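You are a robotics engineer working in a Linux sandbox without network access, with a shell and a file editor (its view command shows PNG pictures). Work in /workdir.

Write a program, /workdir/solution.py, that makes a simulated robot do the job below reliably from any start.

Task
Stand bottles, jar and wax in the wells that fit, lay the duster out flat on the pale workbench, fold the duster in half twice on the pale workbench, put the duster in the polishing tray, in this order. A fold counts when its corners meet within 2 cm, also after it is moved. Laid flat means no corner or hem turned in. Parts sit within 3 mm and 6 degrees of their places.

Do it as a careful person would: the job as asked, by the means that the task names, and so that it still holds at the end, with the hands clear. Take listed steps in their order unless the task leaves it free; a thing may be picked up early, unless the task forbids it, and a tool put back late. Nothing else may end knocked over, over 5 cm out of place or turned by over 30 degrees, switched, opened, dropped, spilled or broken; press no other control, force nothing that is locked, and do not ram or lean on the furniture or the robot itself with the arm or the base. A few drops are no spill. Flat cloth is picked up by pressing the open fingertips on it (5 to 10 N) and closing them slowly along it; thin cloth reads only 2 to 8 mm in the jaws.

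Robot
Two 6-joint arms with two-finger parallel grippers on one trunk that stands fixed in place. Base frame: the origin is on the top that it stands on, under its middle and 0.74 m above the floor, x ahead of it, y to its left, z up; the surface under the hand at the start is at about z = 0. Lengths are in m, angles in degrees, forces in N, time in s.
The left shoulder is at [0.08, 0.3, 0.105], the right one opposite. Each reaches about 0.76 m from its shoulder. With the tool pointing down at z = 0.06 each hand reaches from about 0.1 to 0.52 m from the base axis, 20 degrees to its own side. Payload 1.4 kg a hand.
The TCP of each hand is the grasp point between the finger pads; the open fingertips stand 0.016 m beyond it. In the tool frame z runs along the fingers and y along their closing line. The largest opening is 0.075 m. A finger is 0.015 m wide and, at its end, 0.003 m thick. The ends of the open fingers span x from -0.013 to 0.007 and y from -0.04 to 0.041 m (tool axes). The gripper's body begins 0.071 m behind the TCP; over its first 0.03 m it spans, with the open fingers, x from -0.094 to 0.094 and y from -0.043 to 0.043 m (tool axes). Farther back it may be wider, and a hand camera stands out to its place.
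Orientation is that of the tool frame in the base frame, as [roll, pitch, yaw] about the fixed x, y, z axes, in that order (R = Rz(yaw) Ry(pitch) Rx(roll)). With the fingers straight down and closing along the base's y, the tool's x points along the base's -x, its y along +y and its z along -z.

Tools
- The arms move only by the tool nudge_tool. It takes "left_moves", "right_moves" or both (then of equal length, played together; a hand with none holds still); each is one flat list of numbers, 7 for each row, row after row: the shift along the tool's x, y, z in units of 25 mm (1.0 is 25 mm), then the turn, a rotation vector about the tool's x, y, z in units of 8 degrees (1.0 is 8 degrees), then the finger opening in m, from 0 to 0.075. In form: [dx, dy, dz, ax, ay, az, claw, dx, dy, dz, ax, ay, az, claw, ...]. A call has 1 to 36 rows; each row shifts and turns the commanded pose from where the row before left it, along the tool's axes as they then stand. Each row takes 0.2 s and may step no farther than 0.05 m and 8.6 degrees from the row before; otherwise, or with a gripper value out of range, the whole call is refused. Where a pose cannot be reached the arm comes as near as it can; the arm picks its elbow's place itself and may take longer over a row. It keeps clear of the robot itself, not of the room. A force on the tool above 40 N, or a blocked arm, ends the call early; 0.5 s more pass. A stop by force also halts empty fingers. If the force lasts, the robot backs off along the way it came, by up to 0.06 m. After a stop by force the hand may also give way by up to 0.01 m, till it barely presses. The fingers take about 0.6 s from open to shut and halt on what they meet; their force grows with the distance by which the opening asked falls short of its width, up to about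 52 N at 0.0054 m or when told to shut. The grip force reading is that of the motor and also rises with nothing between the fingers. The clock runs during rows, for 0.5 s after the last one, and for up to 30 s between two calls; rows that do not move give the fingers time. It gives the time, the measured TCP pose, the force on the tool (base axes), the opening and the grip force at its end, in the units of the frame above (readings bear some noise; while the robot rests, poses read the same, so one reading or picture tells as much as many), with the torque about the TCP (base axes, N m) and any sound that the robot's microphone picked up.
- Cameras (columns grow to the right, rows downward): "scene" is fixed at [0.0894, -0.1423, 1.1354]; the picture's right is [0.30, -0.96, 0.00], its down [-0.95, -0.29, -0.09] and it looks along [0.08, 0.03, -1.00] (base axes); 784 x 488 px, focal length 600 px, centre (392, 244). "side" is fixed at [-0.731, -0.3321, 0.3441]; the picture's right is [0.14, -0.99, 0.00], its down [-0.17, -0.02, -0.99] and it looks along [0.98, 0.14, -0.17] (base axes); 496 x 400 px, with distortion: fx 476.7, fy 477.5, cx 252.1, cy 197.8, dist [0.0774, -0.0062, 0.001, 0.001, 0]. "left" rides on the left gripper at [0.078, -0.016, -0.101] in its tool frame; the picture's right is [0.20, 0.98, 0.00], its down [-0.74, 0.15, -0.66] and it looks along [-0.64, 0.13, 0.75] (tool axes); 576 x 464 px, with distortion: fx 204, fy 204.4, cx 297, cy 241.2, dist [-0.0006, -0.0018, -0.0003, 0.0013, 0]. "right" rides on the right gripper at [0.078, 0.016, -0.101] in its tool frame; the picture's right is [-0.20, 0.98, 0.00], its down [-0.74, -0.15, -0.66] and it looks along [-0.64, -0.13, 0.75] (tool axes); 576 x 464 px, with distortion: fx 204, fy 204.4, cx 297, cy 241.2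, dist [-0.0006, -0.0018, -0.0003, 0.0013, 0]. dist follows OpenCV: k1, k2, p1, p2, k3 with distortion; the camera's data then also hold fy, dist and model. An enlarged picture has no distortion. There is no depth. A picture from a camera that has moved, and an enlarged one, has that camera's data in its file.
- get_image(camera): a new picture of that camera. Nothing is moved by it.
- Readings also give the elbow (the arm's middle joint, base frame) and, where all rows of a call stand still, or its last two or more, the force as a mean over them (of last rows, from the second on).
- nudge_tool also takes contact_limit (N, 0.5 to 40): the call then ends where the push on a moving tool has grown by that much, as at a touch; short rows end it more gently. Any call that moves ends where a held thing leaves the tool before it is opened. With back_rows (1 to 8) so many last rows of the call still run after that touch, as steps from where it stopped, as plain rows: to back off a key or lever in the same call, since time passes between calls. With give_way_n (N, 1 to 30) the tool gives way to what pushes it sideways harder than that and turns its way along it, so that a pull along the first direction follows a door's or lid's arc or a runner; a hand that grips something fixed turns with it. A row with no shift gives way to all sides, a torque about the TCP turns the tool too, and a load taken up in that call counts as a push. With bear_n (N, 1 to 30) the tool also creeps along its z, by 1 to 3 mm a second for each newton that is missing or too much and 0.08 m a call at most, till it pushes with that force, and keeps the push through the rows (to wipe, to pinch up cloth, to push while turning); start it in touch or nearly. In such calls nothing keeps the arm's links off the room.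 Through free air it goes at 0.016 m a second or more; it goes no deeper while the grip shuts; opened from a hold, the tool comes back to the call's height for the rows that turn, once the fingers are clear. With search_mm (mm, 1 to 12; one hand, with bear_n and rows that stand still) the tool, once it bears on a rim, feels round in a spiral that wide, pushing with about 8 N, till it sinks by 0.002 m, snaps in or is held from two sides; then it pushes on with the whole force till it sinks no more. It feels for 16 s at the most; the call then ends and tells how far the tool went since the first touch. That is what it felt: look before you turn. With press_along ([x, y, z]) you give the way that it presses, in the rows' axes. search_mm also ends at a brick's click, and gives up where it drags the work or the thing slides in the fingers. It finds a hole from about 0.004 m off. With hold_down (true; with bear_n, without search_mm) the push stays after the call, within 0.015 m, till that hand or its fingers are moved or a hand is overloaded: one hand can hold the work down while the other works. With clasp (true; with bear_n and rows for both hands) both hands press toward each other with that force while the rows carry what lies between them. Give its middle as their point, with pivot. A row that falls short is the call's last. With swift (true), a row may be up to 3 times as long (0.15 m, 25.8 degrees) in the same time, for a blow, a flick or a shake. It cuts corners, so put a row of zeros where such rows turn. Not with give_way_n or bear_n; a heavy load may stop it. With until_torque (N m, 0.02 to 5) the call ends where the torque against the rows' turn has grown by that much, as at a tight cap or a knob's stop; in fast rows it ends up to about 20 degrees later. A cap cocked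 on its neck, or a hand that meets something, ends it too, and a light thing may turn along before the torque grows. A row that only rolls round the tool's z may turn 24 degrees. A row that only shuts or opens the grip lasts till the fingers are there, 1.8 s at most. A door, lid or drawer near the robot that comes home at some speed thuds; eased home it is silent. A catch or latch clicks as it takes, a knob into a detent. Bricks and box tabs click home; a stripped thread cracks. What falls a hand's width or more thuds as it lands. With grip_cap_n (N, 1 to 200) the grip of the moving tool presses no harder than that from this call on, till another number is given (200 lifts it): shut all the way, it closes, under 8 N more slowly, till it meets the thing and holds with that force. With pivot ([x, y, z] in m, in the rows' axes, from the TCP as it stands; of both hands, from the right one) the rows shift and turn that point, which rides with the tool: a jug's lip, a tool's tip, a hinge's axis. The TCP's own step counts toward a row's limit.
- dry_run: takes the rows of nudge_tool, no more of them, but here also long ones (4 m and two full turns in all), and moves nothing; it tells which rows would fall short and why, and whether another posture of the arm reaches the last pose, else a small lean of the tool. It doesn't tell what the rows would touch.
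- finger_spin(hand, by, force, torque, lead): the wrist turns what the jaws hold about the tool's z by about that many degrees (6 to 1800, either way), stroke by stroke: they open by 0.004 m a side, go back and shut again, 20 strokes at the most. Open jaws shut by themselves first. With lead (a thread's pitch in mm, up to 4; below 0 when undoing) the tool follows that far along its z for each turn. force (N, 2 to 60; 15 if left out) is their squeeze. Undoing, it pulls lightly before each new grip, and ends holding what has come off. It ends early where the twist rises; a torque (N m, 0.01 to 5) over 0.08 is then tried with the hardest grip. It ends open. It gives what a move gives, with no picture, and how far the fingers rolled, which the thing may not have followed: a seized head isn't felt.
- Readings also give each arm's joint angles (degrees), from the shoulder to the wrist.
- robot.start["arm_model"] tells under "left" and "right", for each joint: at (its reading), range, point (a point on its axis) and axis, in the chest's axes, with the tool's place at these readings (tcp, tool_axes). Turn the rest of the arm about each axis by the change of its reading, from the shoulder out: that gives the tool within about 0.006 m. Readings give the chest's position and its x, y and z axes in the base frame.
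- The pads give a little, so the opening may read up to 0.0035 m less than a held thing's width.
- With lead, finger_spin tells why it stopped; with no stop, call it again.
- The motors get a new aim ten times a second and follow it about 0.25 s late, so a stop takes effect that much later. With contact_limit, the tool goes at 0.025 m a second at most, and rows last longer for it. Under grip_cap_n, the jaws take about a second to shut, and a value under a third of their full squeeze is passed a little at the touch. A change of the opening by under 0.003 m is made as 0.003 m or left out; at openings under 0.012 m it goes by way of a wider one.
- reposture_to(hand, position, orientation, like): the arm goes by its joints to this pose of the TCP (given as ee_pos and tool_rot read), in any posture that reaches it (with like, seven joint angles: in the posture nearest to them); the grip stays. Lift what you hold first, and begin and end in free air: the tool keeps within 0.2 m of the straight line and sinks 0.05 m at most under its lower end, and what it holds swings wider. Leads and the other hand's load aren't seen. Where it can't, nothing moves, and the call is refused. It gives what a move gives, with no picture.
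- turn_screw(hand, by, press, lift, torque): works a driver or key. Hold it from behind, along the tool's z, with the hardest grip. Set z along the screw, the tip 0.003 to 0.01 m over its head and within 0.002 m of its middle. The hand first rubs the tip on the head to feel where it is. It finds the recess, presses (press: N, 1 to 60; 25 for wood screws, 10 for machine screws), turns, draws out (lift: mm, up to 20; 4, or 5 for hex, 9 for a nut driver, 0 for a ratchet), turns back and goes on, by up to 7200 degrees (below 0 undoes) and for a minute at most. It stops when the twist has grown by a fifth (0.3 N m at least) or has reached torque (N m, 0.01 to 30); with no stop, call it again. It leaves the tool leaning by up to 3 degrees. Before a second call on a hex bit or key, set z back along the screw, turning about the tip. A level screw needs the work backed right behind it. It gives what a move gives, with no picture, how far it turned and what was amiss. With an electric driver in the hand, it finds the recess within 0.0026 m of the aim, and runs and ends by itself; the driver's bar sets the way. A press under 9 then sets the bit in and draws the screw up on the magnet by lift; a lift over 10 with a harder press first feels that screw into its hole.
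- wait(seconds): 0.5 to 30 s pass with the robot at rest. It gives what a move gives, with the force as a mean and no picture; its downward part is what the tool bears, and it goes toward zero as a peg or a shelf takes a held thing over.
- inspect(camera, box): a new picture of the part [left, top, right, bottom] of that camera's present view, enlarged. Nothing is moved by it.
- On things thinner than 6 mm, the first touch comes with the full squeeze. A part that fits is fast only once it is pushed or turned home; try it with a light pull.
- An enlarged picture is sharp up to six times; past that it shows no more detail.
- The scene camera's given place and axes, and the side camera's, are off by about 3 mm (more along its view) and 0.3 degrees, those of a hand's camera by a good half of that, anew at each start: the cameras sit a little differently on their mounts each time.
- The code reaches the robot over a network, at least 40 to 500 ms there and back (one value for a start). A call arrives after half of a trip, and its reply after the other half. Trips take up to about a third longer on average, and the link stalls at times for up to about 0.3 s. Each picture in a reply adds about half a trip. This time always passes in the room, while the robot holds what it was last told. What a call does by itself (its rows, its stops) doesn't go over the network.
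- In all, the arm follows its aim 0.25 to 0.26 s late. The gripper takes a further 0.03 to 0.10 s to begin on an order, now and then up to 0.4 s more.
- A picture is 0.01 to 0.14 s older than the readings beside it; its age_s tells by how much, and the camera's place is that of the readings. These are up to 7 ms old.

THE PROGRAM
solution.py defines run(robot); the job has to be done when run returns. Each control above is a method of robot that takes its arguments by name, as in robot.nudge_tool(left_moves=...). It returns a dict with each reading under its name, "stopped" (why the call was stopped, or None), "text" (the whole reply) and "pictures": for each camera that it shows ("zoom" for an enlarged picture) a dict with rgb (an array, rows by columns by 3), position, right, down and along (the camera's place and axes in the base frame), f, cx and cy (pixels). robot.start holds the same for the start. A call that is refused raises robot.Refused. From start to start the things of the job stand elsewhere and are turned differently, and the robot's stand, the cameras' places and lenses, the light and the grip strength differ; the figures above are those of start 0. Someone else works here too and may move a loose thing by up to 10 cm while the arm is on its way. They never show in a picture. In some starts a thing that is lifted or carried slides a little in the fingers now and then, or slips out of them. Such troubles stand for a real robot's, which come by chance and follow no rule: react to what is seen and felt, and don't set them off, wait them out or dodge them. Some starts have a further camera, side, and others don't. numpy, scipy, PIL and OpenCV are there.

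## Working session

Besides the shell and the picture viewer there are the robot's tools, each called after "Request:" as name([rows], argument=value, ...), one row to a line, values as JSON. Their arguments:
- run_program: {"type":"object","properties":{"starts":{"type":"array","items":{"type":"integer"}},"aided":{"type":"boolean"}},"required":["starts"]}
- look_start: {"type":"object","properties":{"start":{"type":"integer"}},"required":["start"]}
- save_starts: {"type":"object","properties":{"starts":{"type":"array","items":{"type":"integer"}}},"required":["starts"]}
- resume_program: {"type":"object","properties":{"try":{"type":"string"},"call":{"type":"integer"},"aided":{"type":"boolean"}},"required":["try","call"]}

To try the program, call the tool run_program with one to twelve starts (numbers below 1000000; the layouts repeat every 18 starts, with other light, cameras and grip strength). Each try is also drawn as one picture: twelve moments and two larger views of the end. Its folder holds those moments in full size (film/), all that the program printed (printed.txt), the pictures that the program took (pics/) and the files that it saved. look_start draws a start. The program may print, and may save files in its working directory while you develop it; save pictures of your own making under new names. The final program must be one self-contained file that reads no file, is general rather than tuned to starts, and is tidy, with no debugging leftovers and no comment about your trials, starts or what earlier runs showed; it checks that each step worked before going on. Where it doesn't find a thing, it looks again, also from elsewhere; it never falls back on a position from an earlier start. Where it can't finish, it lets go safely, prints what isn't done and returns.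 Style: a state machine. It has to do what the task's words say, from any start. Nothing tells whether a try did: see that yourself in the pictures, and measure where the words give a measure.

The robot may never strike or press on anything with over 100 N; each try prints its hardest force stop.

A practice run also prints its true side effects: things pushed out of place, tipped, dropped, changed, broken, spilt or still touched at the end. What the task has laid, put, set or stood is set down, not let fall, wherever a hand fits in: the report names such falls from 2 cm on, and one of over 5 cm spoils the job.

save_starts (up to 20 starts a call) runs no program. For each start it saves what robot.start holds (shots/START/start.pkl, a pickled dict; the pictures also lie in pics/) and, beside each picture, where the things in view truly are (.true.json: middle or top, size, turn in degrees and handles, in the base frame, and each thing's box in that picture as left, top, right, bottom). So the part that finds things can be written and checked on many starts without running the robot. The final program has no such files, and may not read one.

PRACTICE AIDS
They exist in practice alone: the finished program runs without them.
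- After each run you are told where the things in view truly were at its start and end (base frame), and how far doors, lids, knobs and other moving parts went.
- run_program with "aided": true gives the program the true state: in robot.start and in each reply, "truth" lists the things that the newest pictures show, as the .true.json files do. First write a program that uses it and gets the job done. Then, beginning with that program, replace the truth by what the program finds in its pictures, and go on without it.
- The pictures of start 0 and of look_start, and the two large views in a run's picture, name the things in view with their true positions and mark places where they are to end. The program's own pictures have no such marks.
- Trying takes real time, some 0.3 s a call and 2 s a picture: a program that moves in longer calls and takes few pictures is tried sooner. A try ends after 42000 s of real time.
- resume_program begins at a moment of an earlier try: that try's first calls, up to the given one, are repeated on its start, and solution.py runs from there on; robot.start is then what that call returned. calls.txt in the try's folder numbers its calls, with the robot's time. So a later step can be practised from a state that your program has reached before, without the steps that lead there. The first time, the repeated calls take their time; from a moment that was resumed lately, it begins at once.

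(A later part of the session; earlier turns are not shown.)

```bash
cd /workdir; cat parts/70_hands.py; cat dev/f3.py; cat dev/f2.py; cat solution.py
```

```text
# ---------------------------------------------------------- handling the duster

HOVER, ELBOW_EASY = 0.05, 38


class Pinch:
    """A way to pinch cloth: where the open fingertips come down, and the hand's drift in closing.

    With a step, the finger toward which the hand drifts stands that much higher than the other.
    """

    def __init__(self, arm, spot, yaw, lean, width, drift=(0, 0), step=0.0):
        self.arm, self.spot, self.yaw, self.lean, self.width, self.step = arm, spot, yaw, lean, width, step
        self.R, self.drift = attitude(yaw, lean), vec(drift, 0)
        self.end = spot + self.drift[:2]

    def pose(self, height=0.0, closed=0.0):
        """The tool's pose with the fingertips at a height and closed by a share of the way."""
        R = rot(np.cross(unit(self.drift), UP) * np.degrees(self.step / max(self.width * (1 - closed), 0.02))) @ self.R
        return vec(self.spot, height) + closed * self.drift - R @ FINGERTIP, R

    def postures(self):
        """Joint angles and openings: hovering, set down, and shut."""
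        return [(self.arm.joints_for(*self.pose(z, closed)), self.width * (1 - closed)) for z, closed in ((HOVER, 0), (0, 0), (0, 1))]

    def balls(self):
        return [self.arm.spheres(q, width) for q, width in self.postures]


def closing(width, end=0.0, pace=0.004):
    """Openings, row by row, for pressing, then closing slowly; the last bit is one step, as the gripper needs."""
    return [width] * 10 + list(np.arange(width, max(end, 0.013) - 0.0005, -pace)) + [end] * (1 if end else 4)


def downward(pinches):
    """The way down in the axes of the hands that make these pinches."""
    return unit(sum(pinch.R.T @ -UP for pinch in pinches)).tolist()


class Hands:
    """Pinching, carrying and laying cloth with one arm or both."""

    def __init__(self, room):
        self.room, self.rig = room, room.rig

    def holders(self):
        return [arm for arm in self.rig.arms if arm.holding]

    def pinches(self, arm, spot, yaw, width, drift=(0, 0)):
        """The pinches on a spot that an arm can make, by their lean about the closing line, upright first."""
        for lean in sorted(range(-45, 46, 5), key=abs):
            pinch = Pinch(arm, spot, yaw, lean, width, drift)
            if all(slack(q) > 3 for q, _ in pinch.postures) and all(
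                    self.room.clearance(arm, q, w, touching=True, others=False) > 0.004 for q, w in pinch.postures):
                yield pinch

    @staticmethod
    def apart(both):
        return all(ball_gap(a, b) > 0.028 for a, b in itertools.product(*(pinch.balls for pinch in both)))

    def together(self, left, right):
        """Of the pinches open to the two hands, the most upright two that keep the arms apart, or None."""
        return next(filter(self.apart, sorted(itertools.product(left, right), key=lambda both: sum(p.lean ** 2 for p in both))), None)

    def come_down(self, pinches):
        """Bring the open fingertips to just above the cloth."""
        rig, arms = self.rig, [pinch.arm for pinch in pinches]
        for pinch in pinches:
            self.room.make_way(pinch.arm, [q for q, _ in pinch.postures])
        for pinch in pinches:
            self.room.travel(pinch.arm, pinch.postures[0][0], pinch.width)
        rig.settle(arms, [pinch.pose(HOVER) for pinch in pinches], 0.004)
        if rig.follow(arms, [[pinch.pose(0.025) for pinch in pinches]], step=0.015):
            raise Setback("the fingers met something on their way down")
        rig.settle(arms, [pinch.pose(0.025) for pinch in pinches])
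        rig.follow(arms, [[pinch.pose(0.007) for pinch in pinches]], step=0.008)

    def take(self, pinches):
        """Press the open fingertips on the cloth and close them slowly."""
        self.come_down(pinches)
        self.stroke(pinches, closing(pinches[0].width), 7)
        self.clamp(pinches, 0.008)

    def clamp(self, pinches, lift):
        """Squeeze with the full force, lift a little, and check that there is cloth between the fingers."""
        rig, arms = self.rig, [pinch.arm for pinch in pinches]
        rig.hold(arms, rows=2, grip_cap_n=40)
        rig.rise(arms, lift, grip_cap_n=200)
        for arm, pinch in zip(arms, pinches):
            arm.attitude, arm.holding = (pinch.yaw, pinch.lean), arm.reading("width") > 0.001
        if not all(arm.holding for arm in arms):
            self.undo(pinches)
            rig.rise(arms, 0.04)
            raise Setback("a pinch took no cloth")

    def press(self, pinches, shares, widths, force):
        """Bear on the bench while the hands go through shares of their drift, with these openings."""
        arms = [pinch.arm for pinch in pinches]
        heights = [(p + R @ FINGERTIP)[2] for p, R in (arm.aimed() for arm in arms)]
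        paths = [[pinch.arm.joints_for(*pinch.pose(z, share)) for share in shares] for pinch, z in zip(pinches, heights)]
        return self.rig.play(arms, paths, widths, bear_n=force, press_along=downward(pinches))

    def stroke(self, pinches, widths, force):
        """Bear on the bench while the opening runs through the widths and the hands drift along."""
        widths = np.array(widths)
        for _ in range(4):
            if not self.press(pinches, 1 - widths / pinches[0].width, widths, force):
                break
            widths = widths[abs(widths - np.mean([pinch.arm.reading("width") for pinch in pinches])).argmin():]

    def undo(self, pinches):
        """Undo pinches on the bench: the opening fingers spread the gathered cloth again."""
        width = pinches[0].width
        self.rig.follow([pinch.arm for pinch in pinches], [[pinch.pose(0.006, 1) for pinch in pinches]], step=0.008)
        self.stroke(pinches, [0.0] * 8 + list(np.arange(0.013, width, 0.004)) + [width] * 2, 5)
        for pinch in pinches:
            pinch.arm.holding = False

    def push(self, pinches):
        """Slide lying cloth under the open fingertips, as far as the pinches drift."""
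        self.come_down(pinches)
        steps = np.linspace(0, 1, 3 + int(np.linalg.norm(pinches[0].drift) / 0.008))
        self.press(pinches, vec([0] * 9, steps, 1, 1), None, 5)
        self.rig.rise([pinch.arm for pinch in pinches], 0.04)

    def let_go(self, arms, width=0.03):
        self.rig.hold(arms, width, 2)
        for arm in arms:
            arm.holding = False
        self.rig.rise(arms, 0.04)

    def pose(self, arm, tip, roll, lean, liked=0):
        """The pose with the fingertips at a place whose outward pitch is nearest to the liked one."""
        for pitch in sorted(range(-30, 100, 2), key=lambda pitch: abs(pitch - liked)):
            R = rot_z(arm.bearing(tip)) @ rot_y(-pitch) @ attitude(roll, lean)
            q = arm.joints_for(tip - R @ FINGERTIP, R)
            if slack(q) > 4 and q[2] > ELBOW_EASY and self.room.clearance(arm, q, 0.0, touching=True, others=False) > 0.004:
                return tip - R @ FINGERTIP, R
        raise Setback(f"the {arm.name} hand cannot get to {np.round(tip, 2)}")

    def course(self, arms, stations):
        """The arms' poses, a short way apart, through stations that give (x, y, z, yaw, lean) for each fingertip."""
        stops = np.array([[vec(at[:3], wrap(at[3] - arm.bearing(at)), at[4]) for arm, at in zip(arms, station)]
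                          for station in stations])
        poses = []
        for last, move in zip(stops, np.diff(stops, axis=0)):
            count = int(1 + max(np.linalg.norm(move[:, :3], axis=1).max() / 0.05, abs(move[:, 3]).max() / 15))
            for k in range(1, count + 1):
                poses.append(self.poses(arms, last + move * k / count))
        return poses

    def poses(self, arms, stop):
        """Poses for (x, y, z, roll, lean) of each hand; two hands pitch as far as it takes to keep them apart."""
        for pitch in range(0, 61, 6):
            poses = [self.pose(arm, at[:3], np.clip(at[3], -105, 105), at[4], pitch) for arm, at in zip(arms, stop)]
            if len(arms) == 1 or self.gap([arm.joints_for(*pose) for arm, pose in zip(arms, poses)]) > 0.025:
                return poses
        raise Setback("the arms would meet")

    def gap(self, joints, width=0.0):
        return ball_gap(*(arm.spheres(q, width) for arm, q in zip(self.rig.arms, joints)))

    def carry(self, arms, stations, step=0.03):
        paths = lines(arms, self.course(arms, [[vec(arm.tip(), arm.attitude) for arm in arms], *stations]), step, 6)
        if len(arms) == 1:
            self.room.make_way(arms[0], paths[0][::3])
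        self.run(arms, paths)
        for arm, at in zip(arms, stations[-1]):
            arm.attitude = at[3:]

    def run(self, arms, paths, **options):
        stopped = self.rig.play(arms, paths, **options)
        for arm in arms:
            arm.holding = arm.holding and arm.reading("width") > 0.001
        if stopped or not all(arm.holding for arm in arms):
            raise Setback(stopped or "the duster slipped out of the fingers")

    def shake(self, arms, times):
        """Jerk the hanging cloth up and down so that its tangles drop out."""
        poses = [arm.aimed() for arm in arms]
        drops = (0.06, 0.0) * times + (0.0,) * 4
        self.run(arms, [[arm.joints_for(p - drop * UP, R) for drop in drops] for arm, (p, R) in zip(arms, poses)], swift=True)


from f2 import *
def epose(place,inward,yaw,depth,w,h,z):
    """inner fingertip depth inside the edge at height z; outer fingertip h higher, w away"""
    a=np.degrees(np.arcsin(np.clip(h/max(w,0.013),-.6,.6)))
    R=rot(np.cross(vec(inward,0),UP)*-a)@upright(yaw); out=R@upright(yaw).T@vec(-inward,0)
    return vec(place+depth*inward,z)+out*w/2-R@FINGERTIP,R
def zoom(F,arm,tag):
    c=G.rec.r.inspect(camera=arm.name,box=[215,135,385,265]); G.rec.n+=1; im=c['pictures']['zoom']['rgb'][...,::-1].copy(); im=cv2.resize(im,(340,260),interpolation=cv2.INTER_AREA)
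    cv2.putText(im,tag+' %.1f'%(1000*arm.reading('width')),(3,14),0,0.45,(255,255,255),1); cv2.imwrite(f'z{G.rec.n:04d}.png',im)
def edge_grip(F,arm,place,inward,depth,profile,force,tag,pics=True,travel=True):
    """profile: [(w,h)] knots; rows 3 mm apart"""
    yaw=min((heading(inward)+s for s in(90,-90)),key=lambda y:abs(wrap(y-arm.bearing(place)))); w0,h0=profile[0]
    P=lambda w,h,z:epose(place,inward,yaw,depth,w,h,z)
    if arm.tip()[2]>0.1: F.room.travel(arm,arm.joints_for(*P(w0,h0,0.05)),w0)
    arm.follow([P(w0,h0,0.024)],step=0.02,width=w0); arm.settle(*P(w0,h0,0.024)); arm.follow([P(w0,h0,0.01)],step=0.008)
    down=(P(w0,h0,0)[1].T@-UP).tolist()
    def press(rows):
        p,R=arm.aimed(); z=p[2]-P(*press.last,0)[0][2]; press.last=rows[-1]
        for _ in range(3):
            if not F.rig.play([arm],[[arm.joints_for(*P(w,h,z)) for w,h in rows]],[w for w,h in rows],bear_n=force,press_along=down): break
            rows=rows[abs(np.array(rows)[:,0]-arm.reading('width')).argmin():]
    press.last=profile[0]; ws=np.arange(w0,0.0129,-0.0031); hs=np.interp(-ws,[-k[0] for k in profile],[k[1] for k in profile])
    press([profile[0]]*9+[r for r in zip(ws,hs) for _ in range(2)])
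    if pics: zoom(F,arm,tag)
    press([(0,hs[-1])]*4); arm.hold(rows=2,grip_cap_n=40)
    arm.follow([P(0,0,0.035)],step=0.01,grip_cap_n=200); zoom(F,arm,tag); log(tag,mm(place),arm.reading('width'))
    return P
def drop(arm,P,w):
    arm.follow([P(0,0,0.008)],step=0.01); arm.hold(w,2); arm.follow([P(0,0,0.035)],step=0.015)
from w import *
def peek(F,tag,at,size=0.2,top=0.06):
    rig=F.rig; pts=np.array([vec(at[:2]+np.array([a*.11,b*size]),z) for a in(-1,1) for b in(-1,1) for z in(0,top)])
    if 'side' in G.side: rig.close_up('side',G.side['side'],pts)
    else: rig.close_up('scene',rig.scene,pts)
    log(' ',tag,[float(a.reading('width')) for a in rig.arms],[mm(a.tip()) for a in rig.arms],mm(corners()),gaps())
GIVE=(3,10,4)
def ridge(F,outline,gather=0.07,bias=0.0,force=7,end=0.09):
    sheet=Sheet(outline); right,left=sheet.ends(vec(0,1)); along=unit(left-right); middle=sheet.middle+bias*toward(heading(along)-90)
    P=F.hands.together(*(F.hands.pinches(arm,middle+arm.side*(end+gather/2)*along,heading(along)-90,OPEN,-arm.side*gather/2*along) for arm in F.rig.arms))
    log('ridge',[(mm(p.spot),p.lean) for p in P])
    F.hands.come_down(P)
    steps=np.linspace(0,1,9); F.hands.press(P,vec([0]*9,steps,1,1),None,force)
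    peek(F,'pushed',middle)
    F.rig.rise(F.rig.arms,0.07); peek(F,'left',middle)
def wishes(F,spots,z,w,yaw=0): return [Wish(arm,vec(spots[arm is F.near],z),upright(yaw),w,GIVE) for arm in F.rig.arms]
def straddle(F,outline,z=0.02,bias=0.0):
    sheet=Sheet(outline); closed,loose=sheet.ends(vec(1,0)); across=unit(loose-closed); off=vec(0,bias*F.side); arms=F.rig.arms
    spots=[closed+0.022*across+off,loose-0.019*across+off]
    course=grant(F.room,[wishes(F,spots,h,OPEN,heading(across)) for h in(z,0.045,0.07,0.09)])[::-1]
    log('straddle',mm(spots))
    for arm,pose in zip(arms,course[0]): F.room.travel(arm,arm.joints_for(*pose),OPEN)
    F.rig.follow(arms,course[1:3],step=0.015); F.rig.settle(arms,course[2])
    F.rig.follow(arms,course[3:],step=0.01); F.rig.settle(arms,course[3]); peek(F,'down',sheet.middle)
    F.rig.hold(arms,vec(np.arange(0.069,0.0125,-0.007),0,0,0),12); F.rig.hold(arms,rows=2,grip_cap_n=40); F.rig.hold(arms,grip_cap_n=200); peek(F,'shut',sheet.middle)
    for a in arms: a.holding=True
    return spots
def abreast(F,x,span,stations):
    return grant(F.room,[wishes(F,[vec(x+k*span/2,F.side*y) for k in(-1,1)],z,w) for y,z,w in stations])
def lay(F,spots,L=0.15):
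    (x,y),span=np.mean(spots,0)*[1,F.side],dist(*spots)+0.003; arms=F.rig.arms
    lift=[(y,z,0) for z in(0.04,0.08,0.13,L+0.025)]
    lay=[(y,z,0) for y,z in((0.1,L+0.025),(0.18,L+0.022),(0.265,L+0.018),(0.26,L+0.003),(0.17,L-0.022),(0.11,0.09),(0.06,0.045),(0.025,0.015))]
    leave=[(0.01,0.02,0.03),(-0.02,0.022,0.03),(-0.045,0.028,0.03),(-0.05,0.07,0.03)]
    course=abreast(F,x,span,lift+lay+leave)
    F.hands.run(arms,lines(arms,course[:4]+course[3:4]*3,0.02,7.5)); peek(F,'hang',vec(x,y*F.side),0.12,0.2)
    F.hands.run(arms,lines(arms,course[4:7]+course[6:7]*3,0.025,7.5)); peek(F,'out',vec(x,0.25*F.side),0.12,0.2)
    F.hands.run(arms,lines(arms,course[7:9],0.015,7.5)); peek(F,'touch',vec(x,0.2*F.side),0.12,0.16)
    F.hands.run(arms,lines(arms,course[9:-4],0.02,7.5))
    F.release(course[-4:],0.03)
def start(robot,run,n):
    job,name=load_job(robot,run,n); G.side={'side':load(glob.glob(f'/workdir/shots/{run.split("start")[1]}/pics/*side.png')[0])} if glob.glob(f'/workdir/shots/{run.split("start")[1]}/pics/*side.png') else {}
    G.rec.start=dict(G.rec.start,pictures=dict(G.rec.start.get('pictures',{}),**G.side)); install(); return job
def lag(F,tag,at,pic=True):
    rig=F.rig; pts=np.array([vec(at[:2]+np.array([a*.03,b*.05]),z) for a in(-1,1) for b in(-1,1) for z in(0,0.045)])
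    rig.close_up('side',G.side['side'],pts); C=corners(); o=np.argsort(C[:,1]); lo,hi=sorted(o[:2]),sorted(o[2:])
    log('   ',tag,'w',float(F.near.reading('width')),'z',mm(F.near.tip()[2]),'len',mm([C[0,1]-C[1,1],C[3,1]-C[2,1]]),'d',mm((C[0]-C[3])[:2]),mm((C[1]-C[2])[:2]))
def trial(F,spot,yaw,ends,force,z,pace=0.005):
    H,arm=F.hands,F.near; log('trial',mm(spot),ends,force,z); p=F.upright_pinch(arm,spot,yaw,OPEN)
    if arm.tip()[2]>0.1: F.come_over(p,0.014)
    else: arm.hold(OPEN,2); arm.follow([p.pose(0.014)]); arm.settle(*p.pose(0.014))
    arm.follow([p.pose(0.006)],step=0.008); lag(F,'before',spot)
    for end in ends:
        arm.hold(OPEN,3); H.stroke([p],closing(OPEN,end,pace),force); arm.follow([p.pose(z)]*2,step=0.008); lag(F,'stroke',spot)
    ws=vec(np.arange(end-0.008,0.013,-0.008),0,0,0); arm.hold(ws,len(ws)); arm.hold(rows=2,grip_cap_n=40); arm.hold(grip_cap_n=200); lag(F,'shut',spot)
    arm.follow([p.pose(0.06)],step=0.015); lag(F,'up',vec(spot,0)); arm.follow([p.pose(0.012)],step=0.015)
    for k,w in enumerate((0.025,0.025,0.03)):
        arm.follow([p.pose(0.014)]); arm.hold(w,2); arm.follow([p.pose(0.005)],step=0.008); H.stroke([p],[w]*7+list(np.arange(w,OPEN,0.007))+[OPEN]*2,6)
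    arm.follow([p.pose(0.03)],step=0.015); lag(F,'undone',spot)
def come_over(F,pinch,height,hold_z=0.03):
    arm,other,pose=pinch.arm,F.rig.other(pinch.arm),pinch.pose(height)
    ws=[Wish(arm,vec(pinch.spot,0.065),pinch.R,pinch.width,(10,10,10))]
    if other.holding:
        place=vec(other.tip()[:2],hold_z)
        aside=grant(F.room,[[Wish(other,place,upright(other.attitude[0]),give=(3,10,3)),Wish(arm,vec(pinch.spot,0.008),pose[1],pinch.width,FIXED)]])[0][0]
        log('   aside',ang(aside[1])); other.follow([aside],step=0.015); other.settle(*aside); ws.append(Wish(other,place,aside[1],give=FIXED))
    F.room.travel(arm,arm.joints_for(*grant(F.room,[ws])[0][0]),pinch.width)
    arm.follow([pose],step=0.015); arm.settle(*pose)
def ang(Rm):
    yaw=heading(Rm[:,1])-90; roll=np.degrees(np.arcsin(Rm[2,1])); z=rot_z(-yaw)@Rm[:,2]
    return 'yaw%4d roll%4d lean%4d'%(yaw,roll,np.degrees(np.arctan2(z[0],-z[2])))
def ruck2(F,p,ends,z):
    H,arm=F.hands,p.arm; come_over(F,p,0.016); arm.follow([p.pose(0.006)],step=0.008); lag(F,'before',p.spot)
    for k,end in enumerate(ends):
        if k: arm.follow([p.pose(0.018)]*2,step=0.008); arm.hold(OPEN,3); arm.follow([p.pose(0.007)],step=0.008)
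        H.stroke([p],closing(OPEN,end,0.005),8); lag(F,'stroke',p.spot)
    arm.follow([p.pose(z+0.005)]*2,step=0.008); lag(F,'raised',p.spot)
    arm.hold(0.0,3); H.clamp([p],0.0); lag(F,'shut',p.spot); log('   w',[float(a.reading('width')) for a in F.rig.arms])
def take2(F,o,ends_e,ends_c,z=0.018,bias=0.0,lean_c=0):
    closed,loose=Sheet(o).ends(vec(1,0)); v=unit(loose-closed); off=vec(0,bias*F.side)
    spots=[closed+0.022*v+off,loose-0.018*v+off]
    ruck2(F,F.upright_pinch(F.near,spots[1],heading(v),OPEN),ends_e,z)
    ruck2(F,Pinch(F.far,spots[0],heading(v),lean_c,OPEN),ends_c,z)
    return spots
def strokes(F,p,ends):
    H,arm=F.hands,p.arm; arm.follow([p.pose(0.006)],step=0.008)
    for k,end in enumerate(ends):
        if k: arm.follow([p.pose(0.018)]*2,step=0.008); arm.hold(OPEN,3); arm.follow([p.pose(0.007)],step=0.008)
        H.stroke([p],closing(OPEN,end,0.005),8); lag(F,'stroke',p.spot); log('     tip',mm(arm.tip()),mm(corners()[:,:2]))
def shut(F,p,z,lean):
    arm=p.arm; q=Pinch(arm,p.spot,p.yaw,lean,OPEN)
    arm.follow([p.pose(z+0.005),q.pose(z+0.002)],step=0.008); arm.settle(*q.pose(z))
    for k in range(4):
        arm.hold(vec(0.013,0,0,0),4); F.hands.clamp([q],0.0); lag(F,'shut',p.spot); log('     w',[float(a.reading('width')) for a in F.rig.arms],mm(arm.tip()),mm(corners()[:,:2]))
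        if arm.reading('width')<0.005: break
        arm.hold(0.025,2); arm.follow([(q.pose(z)[0]+[0,0.005*(-1)**k,0],q.pose(z)[1])])
def take3(F,o,ends_e,ends_c,z=0.018,bias=0.0,lean_e=-42,lean_c=10,lean_c2=30):
    closed,loose=Sheet(o).ends(vec(1,0)); v=unit(loose-closed); off=vec(0,bias*F.side)
    spots=[closed+0.022*v+off,loose-0.018*v+off]
    p=F.upright_pinch(F.near,spots[1],heading(v),OPEN); F.come_over(p,0.016); strokes(F,p,ends_e); shut(F,p,z,lean_e)
    p=Pinch(F.far,spots[0],heading(v),lean_c,OPEN); arm=F.far
    log('   gaps',[mm(F.room.clearance(arm,arm.joints_for(*p.pose(h)),OPEN,touching=True)) for h in(0,0.03,0.065)],mm(F.room.clearance(F.near,F.near.motor_joints(),0,touching=True,others=False)))
    ws=[Wish(arm,vec(p.spot,0.065),p.R,OPEN,(10,10,10)),Wish(F.near,F.near.tip(),F.near.pose()[1],give=FIXED)]
    F.room.travel(arm,arm.joints_for(*grant(F.room,[ws])[0][0]),OPEN); arm.follow([p.pose(0.016)],step=0.015); arm.settle(*p.pose(0.016))
    strokes(F,p,ends_c); shut(F,p,z,lean_c2)
    return spots
def shut(F,p,z):
    arm=p.arm; arm.follow([p.pose(z+0.005)]*2,step=0.008)
    for k in range(4):
        ws=vec(np.arange(arm.width-0.004,0.0125,-0.004),0,0,0); arm.hold(ws,len(ws)); F.hands.clamp([p],0.0); lag(F,'shut',p.spot); log('     w',[float(a.reading('width')) for a in F.rig.arms],mm(arm.tip()),mm(corners()[:,:2]))
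        if arm.reading('width')<0.005: break
        arm.hold(0.025,2); arm.follow([(p.pose(z+0.005)[0]+[0,0.005*(-1)**k,0],p.pose(z)[1])])
def take3(F,o,ends_e,ends_c,z=0.018,bias=0.0,lean_c=20):
    closed,loose=Sheet(o).ends(vec(1,0)); v=unit(loose-closed); off=vec(0,bias*F.side)
    spots=[closed+0.022*v+off,loose-0.018*v+off]
    p=F.upright_pinch(F.near,spots[1],heading(v),OPEN); F.come_over(p,0.016); strokes(F,p,ends_e); shut(F,p,z)
    p=Pinch(F.far,spots[0],heading(v),lean_c,OPEN); arm=F.far
    aside=grant(F.room,[[Wish(F.near,vec(spots[1],0.025),upright(heading(v)),give=(3,10,3)),Wish(arm,vec(p.spot,0.012),p.R,OPEN,FIXED)]])[0][0]
    log('   aside',ang(aside[1])); F.near.follow([aside],step=0.015); F.near.settle(*aside)
    held=Wish(F.near,vec(spots[1],0.025),aside[1],give=FIXED)
    way=[c[0] for c in grant(F.room,[[Wish(arm,vec(p.spot-[0,dy*F.side],h),p.R,OPEN,(10,10,10)),held] for dy,h in((0,0.05),(0.03,0.07),(0.08,0.09))])][::-1]
    F.room.travel(arm,arm.joints_for(*way[0]),OPEN); arm.follow(way[1:]+[p.pose(0.018)],step=0.015); arm.settle(*p.pose(0.018)); lag(F,'over',p.spot); peek(F,'over',p.spot+[0.07,0])
    strokes(F,p,ends_c); shut(F,p,z)
    return spots
import sys; sys.path.insert(0,'/workdir/dev')
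import f2
from f3 import *
def run(robot):
    job=f2.start(robot,'085_start9',330); F=job.folder; arm=F.near
    fam={'a':(0.022,[(0.031,-0.002),(0.013,-0.002)],8),
         'b':(0.024,[(0.033,-0.002),(0.021,-0.002),(0.013,0.003)],8),
         'c':(0.032,[(0.041,-0.002),(0.028,-0.002),(0.013,0.004)],8),
         'd':(0.046,[(0.055,-0.002),(0.013,-0.002)],8)}
    for names,ys in(('abcd',(0.01,0.06,0.11,0.16)),('cdab',(0.02,0.07,0.12,0.165))):
        o=job.look()
        for n,y in zip(names,ys):
            place=o.edge_from(vec(0.38,y),vec(-1,0)); d,prof,f=fam[n]
            P=edge_grip(F,arm,place,vec(-1,0),d,prof,f,f'{n} y{y}'); drop(arm,P,0.03)
    job.look()
```

```bash
cd /workdir; cat parts/80_spread.py; cat parts/90_job.py
```

```text
# --------------------------------------------------------- spreading the duster

PINCH, TAUT, NEAR_HEM = 0.05, 0.37, 0.145


def bar(middle, z, span, yaws, turn=0.0, leans=(0, 0)):
    """A station for both hands, a span apart on a line that is turned from the y axis."""
    return [vec(middle + side * span / 2 * toward(90 + turn), z, yaw + turn, lean)
            for side, yaw, lean in zip((1, -1), yaws, leans)]


class Pair:
    """Two pinches and the way on which they lift the cloth until it hangs across the robot's front."""

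    def __init__(self, pinches, turn, centre_y):
        self.pinches, self.turn, self.centre_y = pinches, turn, centre_y
        self.yaws = [pinch.yaw - turn for pinch in pinches]
        line = pinches[0].end - pinches[1].end
        self.span = np.linalg.norm(line) - 0.004
        middle, goal, slant = pinches[1].end + line / 2, vec(0.37, centre_y), wrap(heading(line) - 90)
        self.lift = [bar(middle + (goal - middle) * t, 0.06 + 0.2 * t, self.span, [y + (turn - slant) * (1 - t) for y in self.yaws],
                         slant * (1 - t), [pinch.lean * (1 - t) for pinch in pinches]) for t in np.linspace(0, 1, 5)]

    def at(self, x, z):
        return bar(vec(x, self.centre_y), z, self.span, self.yaws)


class Spreader:
    """Gets the duster flat by lifting it again and again by two tips of its outline and laying it out."""

    def __init__(self, hands):
        self.hands, self.room, self.rig = hands, hands.room, hands.rig
        self.random = np.random.default_rng(0)
        self.centre_y = 0.03 * self.room.open_side
        self.laid_outward = False

    def tip_pinches(self, arm, outline, tip, turn):
        """The pinches that an arm can make at a tip, each with its cost."""
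        options = []
        for yaw, cost in ((-90, 0), (-45, 0.5), (0, 0.7), (45, 1.2)):
            yaw = turn + arm.side * yaw
            spot, closing = outline.spot(tip, yaw, PINCH), toward(yaw + 90)
            if spot is not None:
                drift = PINCH / 2 * np.clip(2 * closing @ toward(tip.inward), -1, 1) * closing
                options += [(cost + abs(pinch.lean) / 30 + dist(spot, tip.place) / 0.02, pinch)
                            for pinch in self.hands.pinches(arm, spot, yaw, PINCH, drift)]
        return options

    def plan_pair(self, outline, stretch):
        """The best way for the two hands to take a stretch by its ends, or None."""
        hands, options = self.hands, []
        for tips in (stretch.ends, stretch.ends[::-1]):
            turn = wrap(heading(tips[0].place - tips[1].place) - 90)
            if abs(turn) < 110:
                choices = [self.tip_pinches(arm, outline, tip, turn) for arm, tip in zip(self.rig.arms, tips)]
                cost = abs(turn) / 45 + 2 * (outline.share > 0.8) * (stretch.outward @ toward(turn) > 0)
                options += [(a + b + cost, turn, left, right) for (a, left), (b, right) in itertools.product(*choices)]
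        options = (option for option in sorted(options, key=lambda option: option[0]) if hands.apart(option[2:]))
        for _, turn, *pinches in itertools.islice(options, 4):
            pair = Pair(pinches, turn, self.centre_y)
            try:
                hands.course(self.rig.arms, [[vec(p.end, 0.01, p.yaw, p.lean) for p in pinches], *pair.lift, pair.at(0.24, 0.03)])
                return pair
            except Setback:
                continue
        return None

    def step(self, outline):
        """Lift and lay the duster once, in the way that promises most."""
        def merit(stretch):
            return stretch.merit - 2 * self.laid_outward * stretch.outward[0] + self.random.normal(0, 0.2)

        for stretch in sorted(outline.stretches(), key=merit, reverse=True)[:10]:
            pair = self.plan_pair(outline, stretch)
            if pair:
                self.laid_outward = False
                flipped = stretch.outward @ toward(pair.turn) > 0
                self.hands.take(pair.pinches)
                self.hang(pair)
                if flipped and outline.share > 0.7 and pair.span > 0.28:
                    return self.lay_outward(pair)
                return self.lay_inward(pair, not flipped and pair.span > 0.26)
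        self.laid_outward = False
        return self.toss(outline)

    def hang(self, pair):
        """Lift the cloth, draw it taut between the hands, and shake it out."""
        hands, arms = self.hands, self.rig.arms
        hands.carry(arms, [*pair.lift, pair.at(0.43, 0.42)])
        reached = pair.span
        while reached > pair.span - 0.015 and pair.span < TAUT:
            pair.span += 0.025
            hands.carry(arms, [pair.at(0.43, 0.42)])
            reached = dist(arms[0].tip(), arms[1].tip())
        pair.span = reached + 0.004
        hands.carry(arms, [pair.at(0.43, 0.42)])
        hands.shake(arms, 3)

    def lay_outward(self, pair):
        """Lay the cloth away from the robot, which leaves its free hem flat and near."""
        end = min(self.room.front - 0.04, 0.56)
        stations = (0.29, 0.36), (0.28, 0.325), (0.42, 0.25), (end, 0.1), (end, 0.02)
        self.hands.carry(self.rig.arms, [pair.at(*station) for station in stations])
        self.hands.let_go(self.rig.arms)
        self.laid_outward = True

    def lay_inward(self, pair, gently):
        """Draw the cloth toward the robot, over the bench's edge if there is one, which opens what is folded under."""
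        hands, arms, front = self.hands, self.rig.arms, self.room.front
        end = NEAR_HEM + PINCH + 0.008
        stations = [(front + 0.06, 0.35), (front + 0.07, 0.2), (front - 0.05, 0.1), (front - 0.15, 0.06)]
        if front > 0.64:
            stations = [(0.63, 0.36), (0.63, 0.325), (0.42, 0.21)]
        hands.carry(arms, [pair.at(*station) for station in (*stations, (end + 0.07, 0.045))])
        landing = gently and hands.together(*(
            hands.pinches(arm, at[:2] - drift, at[3], PINCH, drift) for arm, at, pinch in zip(arms, pair.at(end, 0), pair.pinches)
            for drift in [(rot_z(-pair.turn) @ pinch.drift)[:2]]))
        if landing:
            self.land(landing)
        else:
            hands.carry(arms, [pair.at(end, 0.015)])
            hands.let_go(arms)

    def land(self, pinches):
        """Set held corners down so that they point the right way, unroll them, and draw the hem straight."""
        rig, arms = self.rig, self.rig.arms

        def pose(pinch, back, z, tilt):
            poses = ((vec(pinch.end + [back, 0], z) - R @ FINGERTIP, R) for R in (rot_y(t) @ pinch.R for t in range(tilt, -1, -4)))
            return next((pose for pose in poses if slack(pinch.arm.joints_for(*pose)) > 2), pinch.pose(z, 1))

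        stations = (0.022, 0.035, 28), (0.012, 0.01, 28), (0, 0.007, 0)
        self.hands.run(arms, lines(arms, [[pose(pinch, *station) for pinch in pinches] for station in stations], 0.01, 5))
        self.hands.undo(pinches)
        rig.follow(arms, [[(p + [-0.015, arm.side * 0.008, 0], R) for arm in arms for p, R in [arm.aimed()]]], step=0.005,
                   bear_n=5, press_along=downward(pinches))
        rig.rise(arms, 0.04)
        overhang = NEAR_HEM + SIDE + 0.008 - self.room.front
        if overhang > 0.004:
            self.draw_in(vec(-overhang, -0.4 * overhang * self.room.open_side))

    def draw_in(self, way):
        """Slide the flat cloth toward the robot, where the bench is too short for it."""
        both = self.hands.together(*(
            [pinch for yaw in (0, -45, -90) for pinch in self.hands.pinches(
                arm, vec(NEAR_HEM + 0.05, self.centre_y + arm.side * 0.12), arm.side * yaw, 0.04, way)] for arm in self.rig.arms))
        if both:
            self.hands.push(both)

    def toss(self, outline):
        """Lift the duster with one hand, shake it out, and lay it down between the arms."""
        hands, side = self.hands, 1 if outline.middle[1] > -0.1 * self.room.open_side else -1
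        arm = self.rig.arms[side < 0]
        room_for_fingers = np.minimum(outline.depth[outline.mask], 0.03) + np.minimum(self.room.grid.read(self.room.clutter_gap, outline.cells), 0.1) / 3
        merits = room_for_fingers + self.random.uniform(0, 0.006, len(outline.cells))
        pinches = (pinch for spot in outline.cells[np.argsort(-merits)[:4000:40]] for turn in (0, 45, -45, 90, -90)
                   for pinch in hands.pinches(arm, spot, arm.bearing(spot) + turn, 0.06))
        pinch = next(pinches, None)
        if pinch is None:
            raise Setback("no place on the duster is within reach")
        hands.take([pinch])
        roll, start = pinch.yaw - arm.bearing(pinch.spot), pinch.spot
        raised = arm.axis[:2] + max(arm.radius(start), 0.3) * toward(arm.bearing(start))

        def station(place, z):
            return [vec(place, z, arm.bearing(place) + roll, 0)]

        swing = [arm.axis[:2] + 0.42 * toward(angle) for angle in np.linspace(arm.bearing(start), -50 * side, 5)]
        hands.carry([arm], [[vec(start, 0.12, pinch.yaw, pinch.lean)], station(raised, 0.33), *(station(place, 0.55) for place in swing)])
        hands.shake([arm], 3)
        hands.carry([arm], [station(vec(0.33, self.centre_y + y * side), z) for y, z in ((-0.12, 0.5), (-0.11, 0.3), (0.14, 0.03))])
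        hands.let_go([arm])


# ------------------------------------------------------------ the state machine

class Job:
    """The states of the job; each does one step, checks what it finds, and names the state that follows."""

    def __init__(self, robot):
        self.rig, self.tray = Rig(robot), Tray(make_containers())
        self.room = Room(self.rig, self.tray)
        self.hands = Hands(self.room)
        self.spreader = self.folder = self.home = None

    def look(self):
        ys = sorted(y * self.room.open_side for y in (-0.17, 0.3))
        return see_duster(self.room, (0.1, ys[0]), (min(self.room.front, 0.56), ys[1]))

    def survey(self):
        rig, room, tray = self.rig, self.room, self.tray
        scene = rig.picture("scene")
        room.survey(scene)
        if tray.find(scene) < 0.3:
            room.clear_view(patch((0.1, -0.25), (0.55, 0.25)))
            raise Setback("the tray is not to be seen")
        tray.find_containers(scene)
        find_containers(room)
        self.home = vec(tray.middle, tray.yaw)
        return "calibrate"

    def calibrate(self):
        for arm in self.rig.arms:
            if not arm.calibrated:
                find_tray(self.room)
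                calibrate(self.room, arm)
        return "stand_containers"

    def stand_containers(self):
        find_containers(self.room)
        if all(map(self.tray.seated, self.tray.containers)):
            return "park_tray"
        errand = next_errand(self.room)
        if errand:
            errand.run()
        else:
            slide_tray(self.room, vec(0.28, 0, self.tray.yaw + 20 * (dist(self.tray.middle, (0.28, 0)) < 0.02)))
        return "stand_containers"

    def park_tray(self):
        room, tray = self.room, self.tray
        if not room.open_side:
            room.open_side = 1 if search_duster(room).middle[1] > 0 else -1
            self.spreader, self.folder = Spreader(self.hands), Folder(self.hands)
        find_tray(room)
        slide_tray(room, vec(0.28, -0.295 * room.open_side, tray.yaw + wrap(90 - tray.yaw, 180)))
        return "fetch_duster"

    def fetch_duster(self):
        rim = search_duster(self.room).rim
        if abs(rim[:, 1].mean() - self.spreader.centre_y) > 0.17:
            self.spreader.toss(see_duster(self.room, rim.min(0) - 0.02, rim.max(0) + 0.02, level=0.015))
        return "spread_duster"

    def spread_duster(self):
        outline = self.look()
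        if abs(outline.rim[:, 1].mean() - self.spreader.centre_y) > 0.22:
            return "fetch_duster"
        if is_flat(outline):
            return "fold_once"
        self.spreader.step(outline)
        return "spread_duster"

    def fold_once(self):
        outline = self.look()
        if not is_flat(outline):
            return "spread_duster"
        self.folder.fold_sheet(outline)
        return "fold_again"

    def fold_again(self):
        outline = self.look()
        if not is_strip(outline):
            return "spread_duster"
        self.folder.fold_strip(outline)
        return "bring_tray"

    def bring_tray(self):
        outline = self.look()
        if not is_packet(outline):
            return "park_tray"
        sheet = Sheet(outline)
        if (abs(self.folder.misplacement(sheet)) > (0.03, 0.04)).any():
            self.folder.push_packet(sheet)
            return "bring_tray"
        find_tray(self.room)
        slide_tray(self.room, self.folder.loading_place(sheet)[0], 0.008)
        return "stow_duster"

    def stow_duster(self):
        outline = self.look()
        if not is_packet(outline) or self.tray.gap(outline.rim).min() == 0:
            return "return_tray"
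        if dist(self.folder.loading_place(Sheet(outline))[0][:2], self.tray.middle) > 0.02:
            return "bring_tray"
        self.folder.draw_into_tray(outline)
        return "return_tray"

    def return_tray(self):
        room, tray = self.room, self.tray
        find_containers(room)
        outline = see_duster(room, tray.outline().min(0)[:2], tray.outline().max(0)[:2], level=FLOOR + 0.004)
        tray.cloth = tray.to_local(np.column_stack([outline.rim, 0 * outline.rim[:, 0]]))[:, :2]
        if not is_packet(outline) or (abs(tray.cloth) > TRAY_INNER + 0.002).any():
            return "park_tray"
        if dist(tray.middle, self.home[:2]) > 0.02 or abs(wrap(tray.yaw - self.home[2])) > 6:
            slide_tray(room, self.home, 0.015)
            return "return_tray"
        return "done" if all(map(tray.seated, tray.containers)) else "stand_containers"

    def let_go(self):
        """Bring what the hands hold down to the bench, open them, and raise them."""
        rig, held = self.rig, self.hands.holders()
        if held and max(arm.tip()[2] for arm in held) > 0.05:
            middle = np.mean([arm.tip()[:2] for arm in held], 0)
            way = np.clip(middle, (0.2, -0.1), (0.33, 0.1)) - middle
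            with contextlib.suppress(Setback):
                self.hands.carry(held, [[vec(arm.tip()[:2] + way, 0.04, *arm.attitude) for arm in held]])
            with contextlib.suppress(Setback):
                rig.rise(held, 0.04 - min(arm.tip()[2] for arm in held), contact_limit=15)
        low = [arm for arm in rig.arms if arm in held or arm.tip()[2] < 0.04]
        if low:
            with contextlib.suppress(Setback):
                self.hands.let_go(low)


# For each state: how often it may be entered, and what is not done if the job ends there.
STATES = {"survey": (3, "nothing is done"),
          "calibrate": (4, "nothing is done"),
          "stand_containers": (16, "the containers are not all in their wells"),
          "park_tray": (8, "the duster is not laid flat, folded or put away"),
          "fetch_duster": (12, "the duster is not laid flat, folded or put away"),
          "spread_duster": (40, "the duster is not laid flat, folded or put away"),
          "fold_once": (8, "the duster is not folded or put away"),
          "fold_again": (8, "the duster is not folded twice or put away"),
          "bring_tray": (14, "the duster is not in the tray"),
          "stow_duster": (6, "the duster is not in the tray"),
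          "return_tray": (10, "the tray is not back in its place")}


def run(robot):
    job, state, entered = Job(robot), "survey", dict.fromkeys(STATES, 0)
    while state != "done":
        entered[state] += 1
        if entered[state] > STATES[state][0]:
            print("Not finished:", STATES[state][1])
            return
        try:
            state = getattr(job, state)()
        except (Setback, robot.Refused) as trouble:
            print(f"{state}: {trouble}")
            job.let_go()
```

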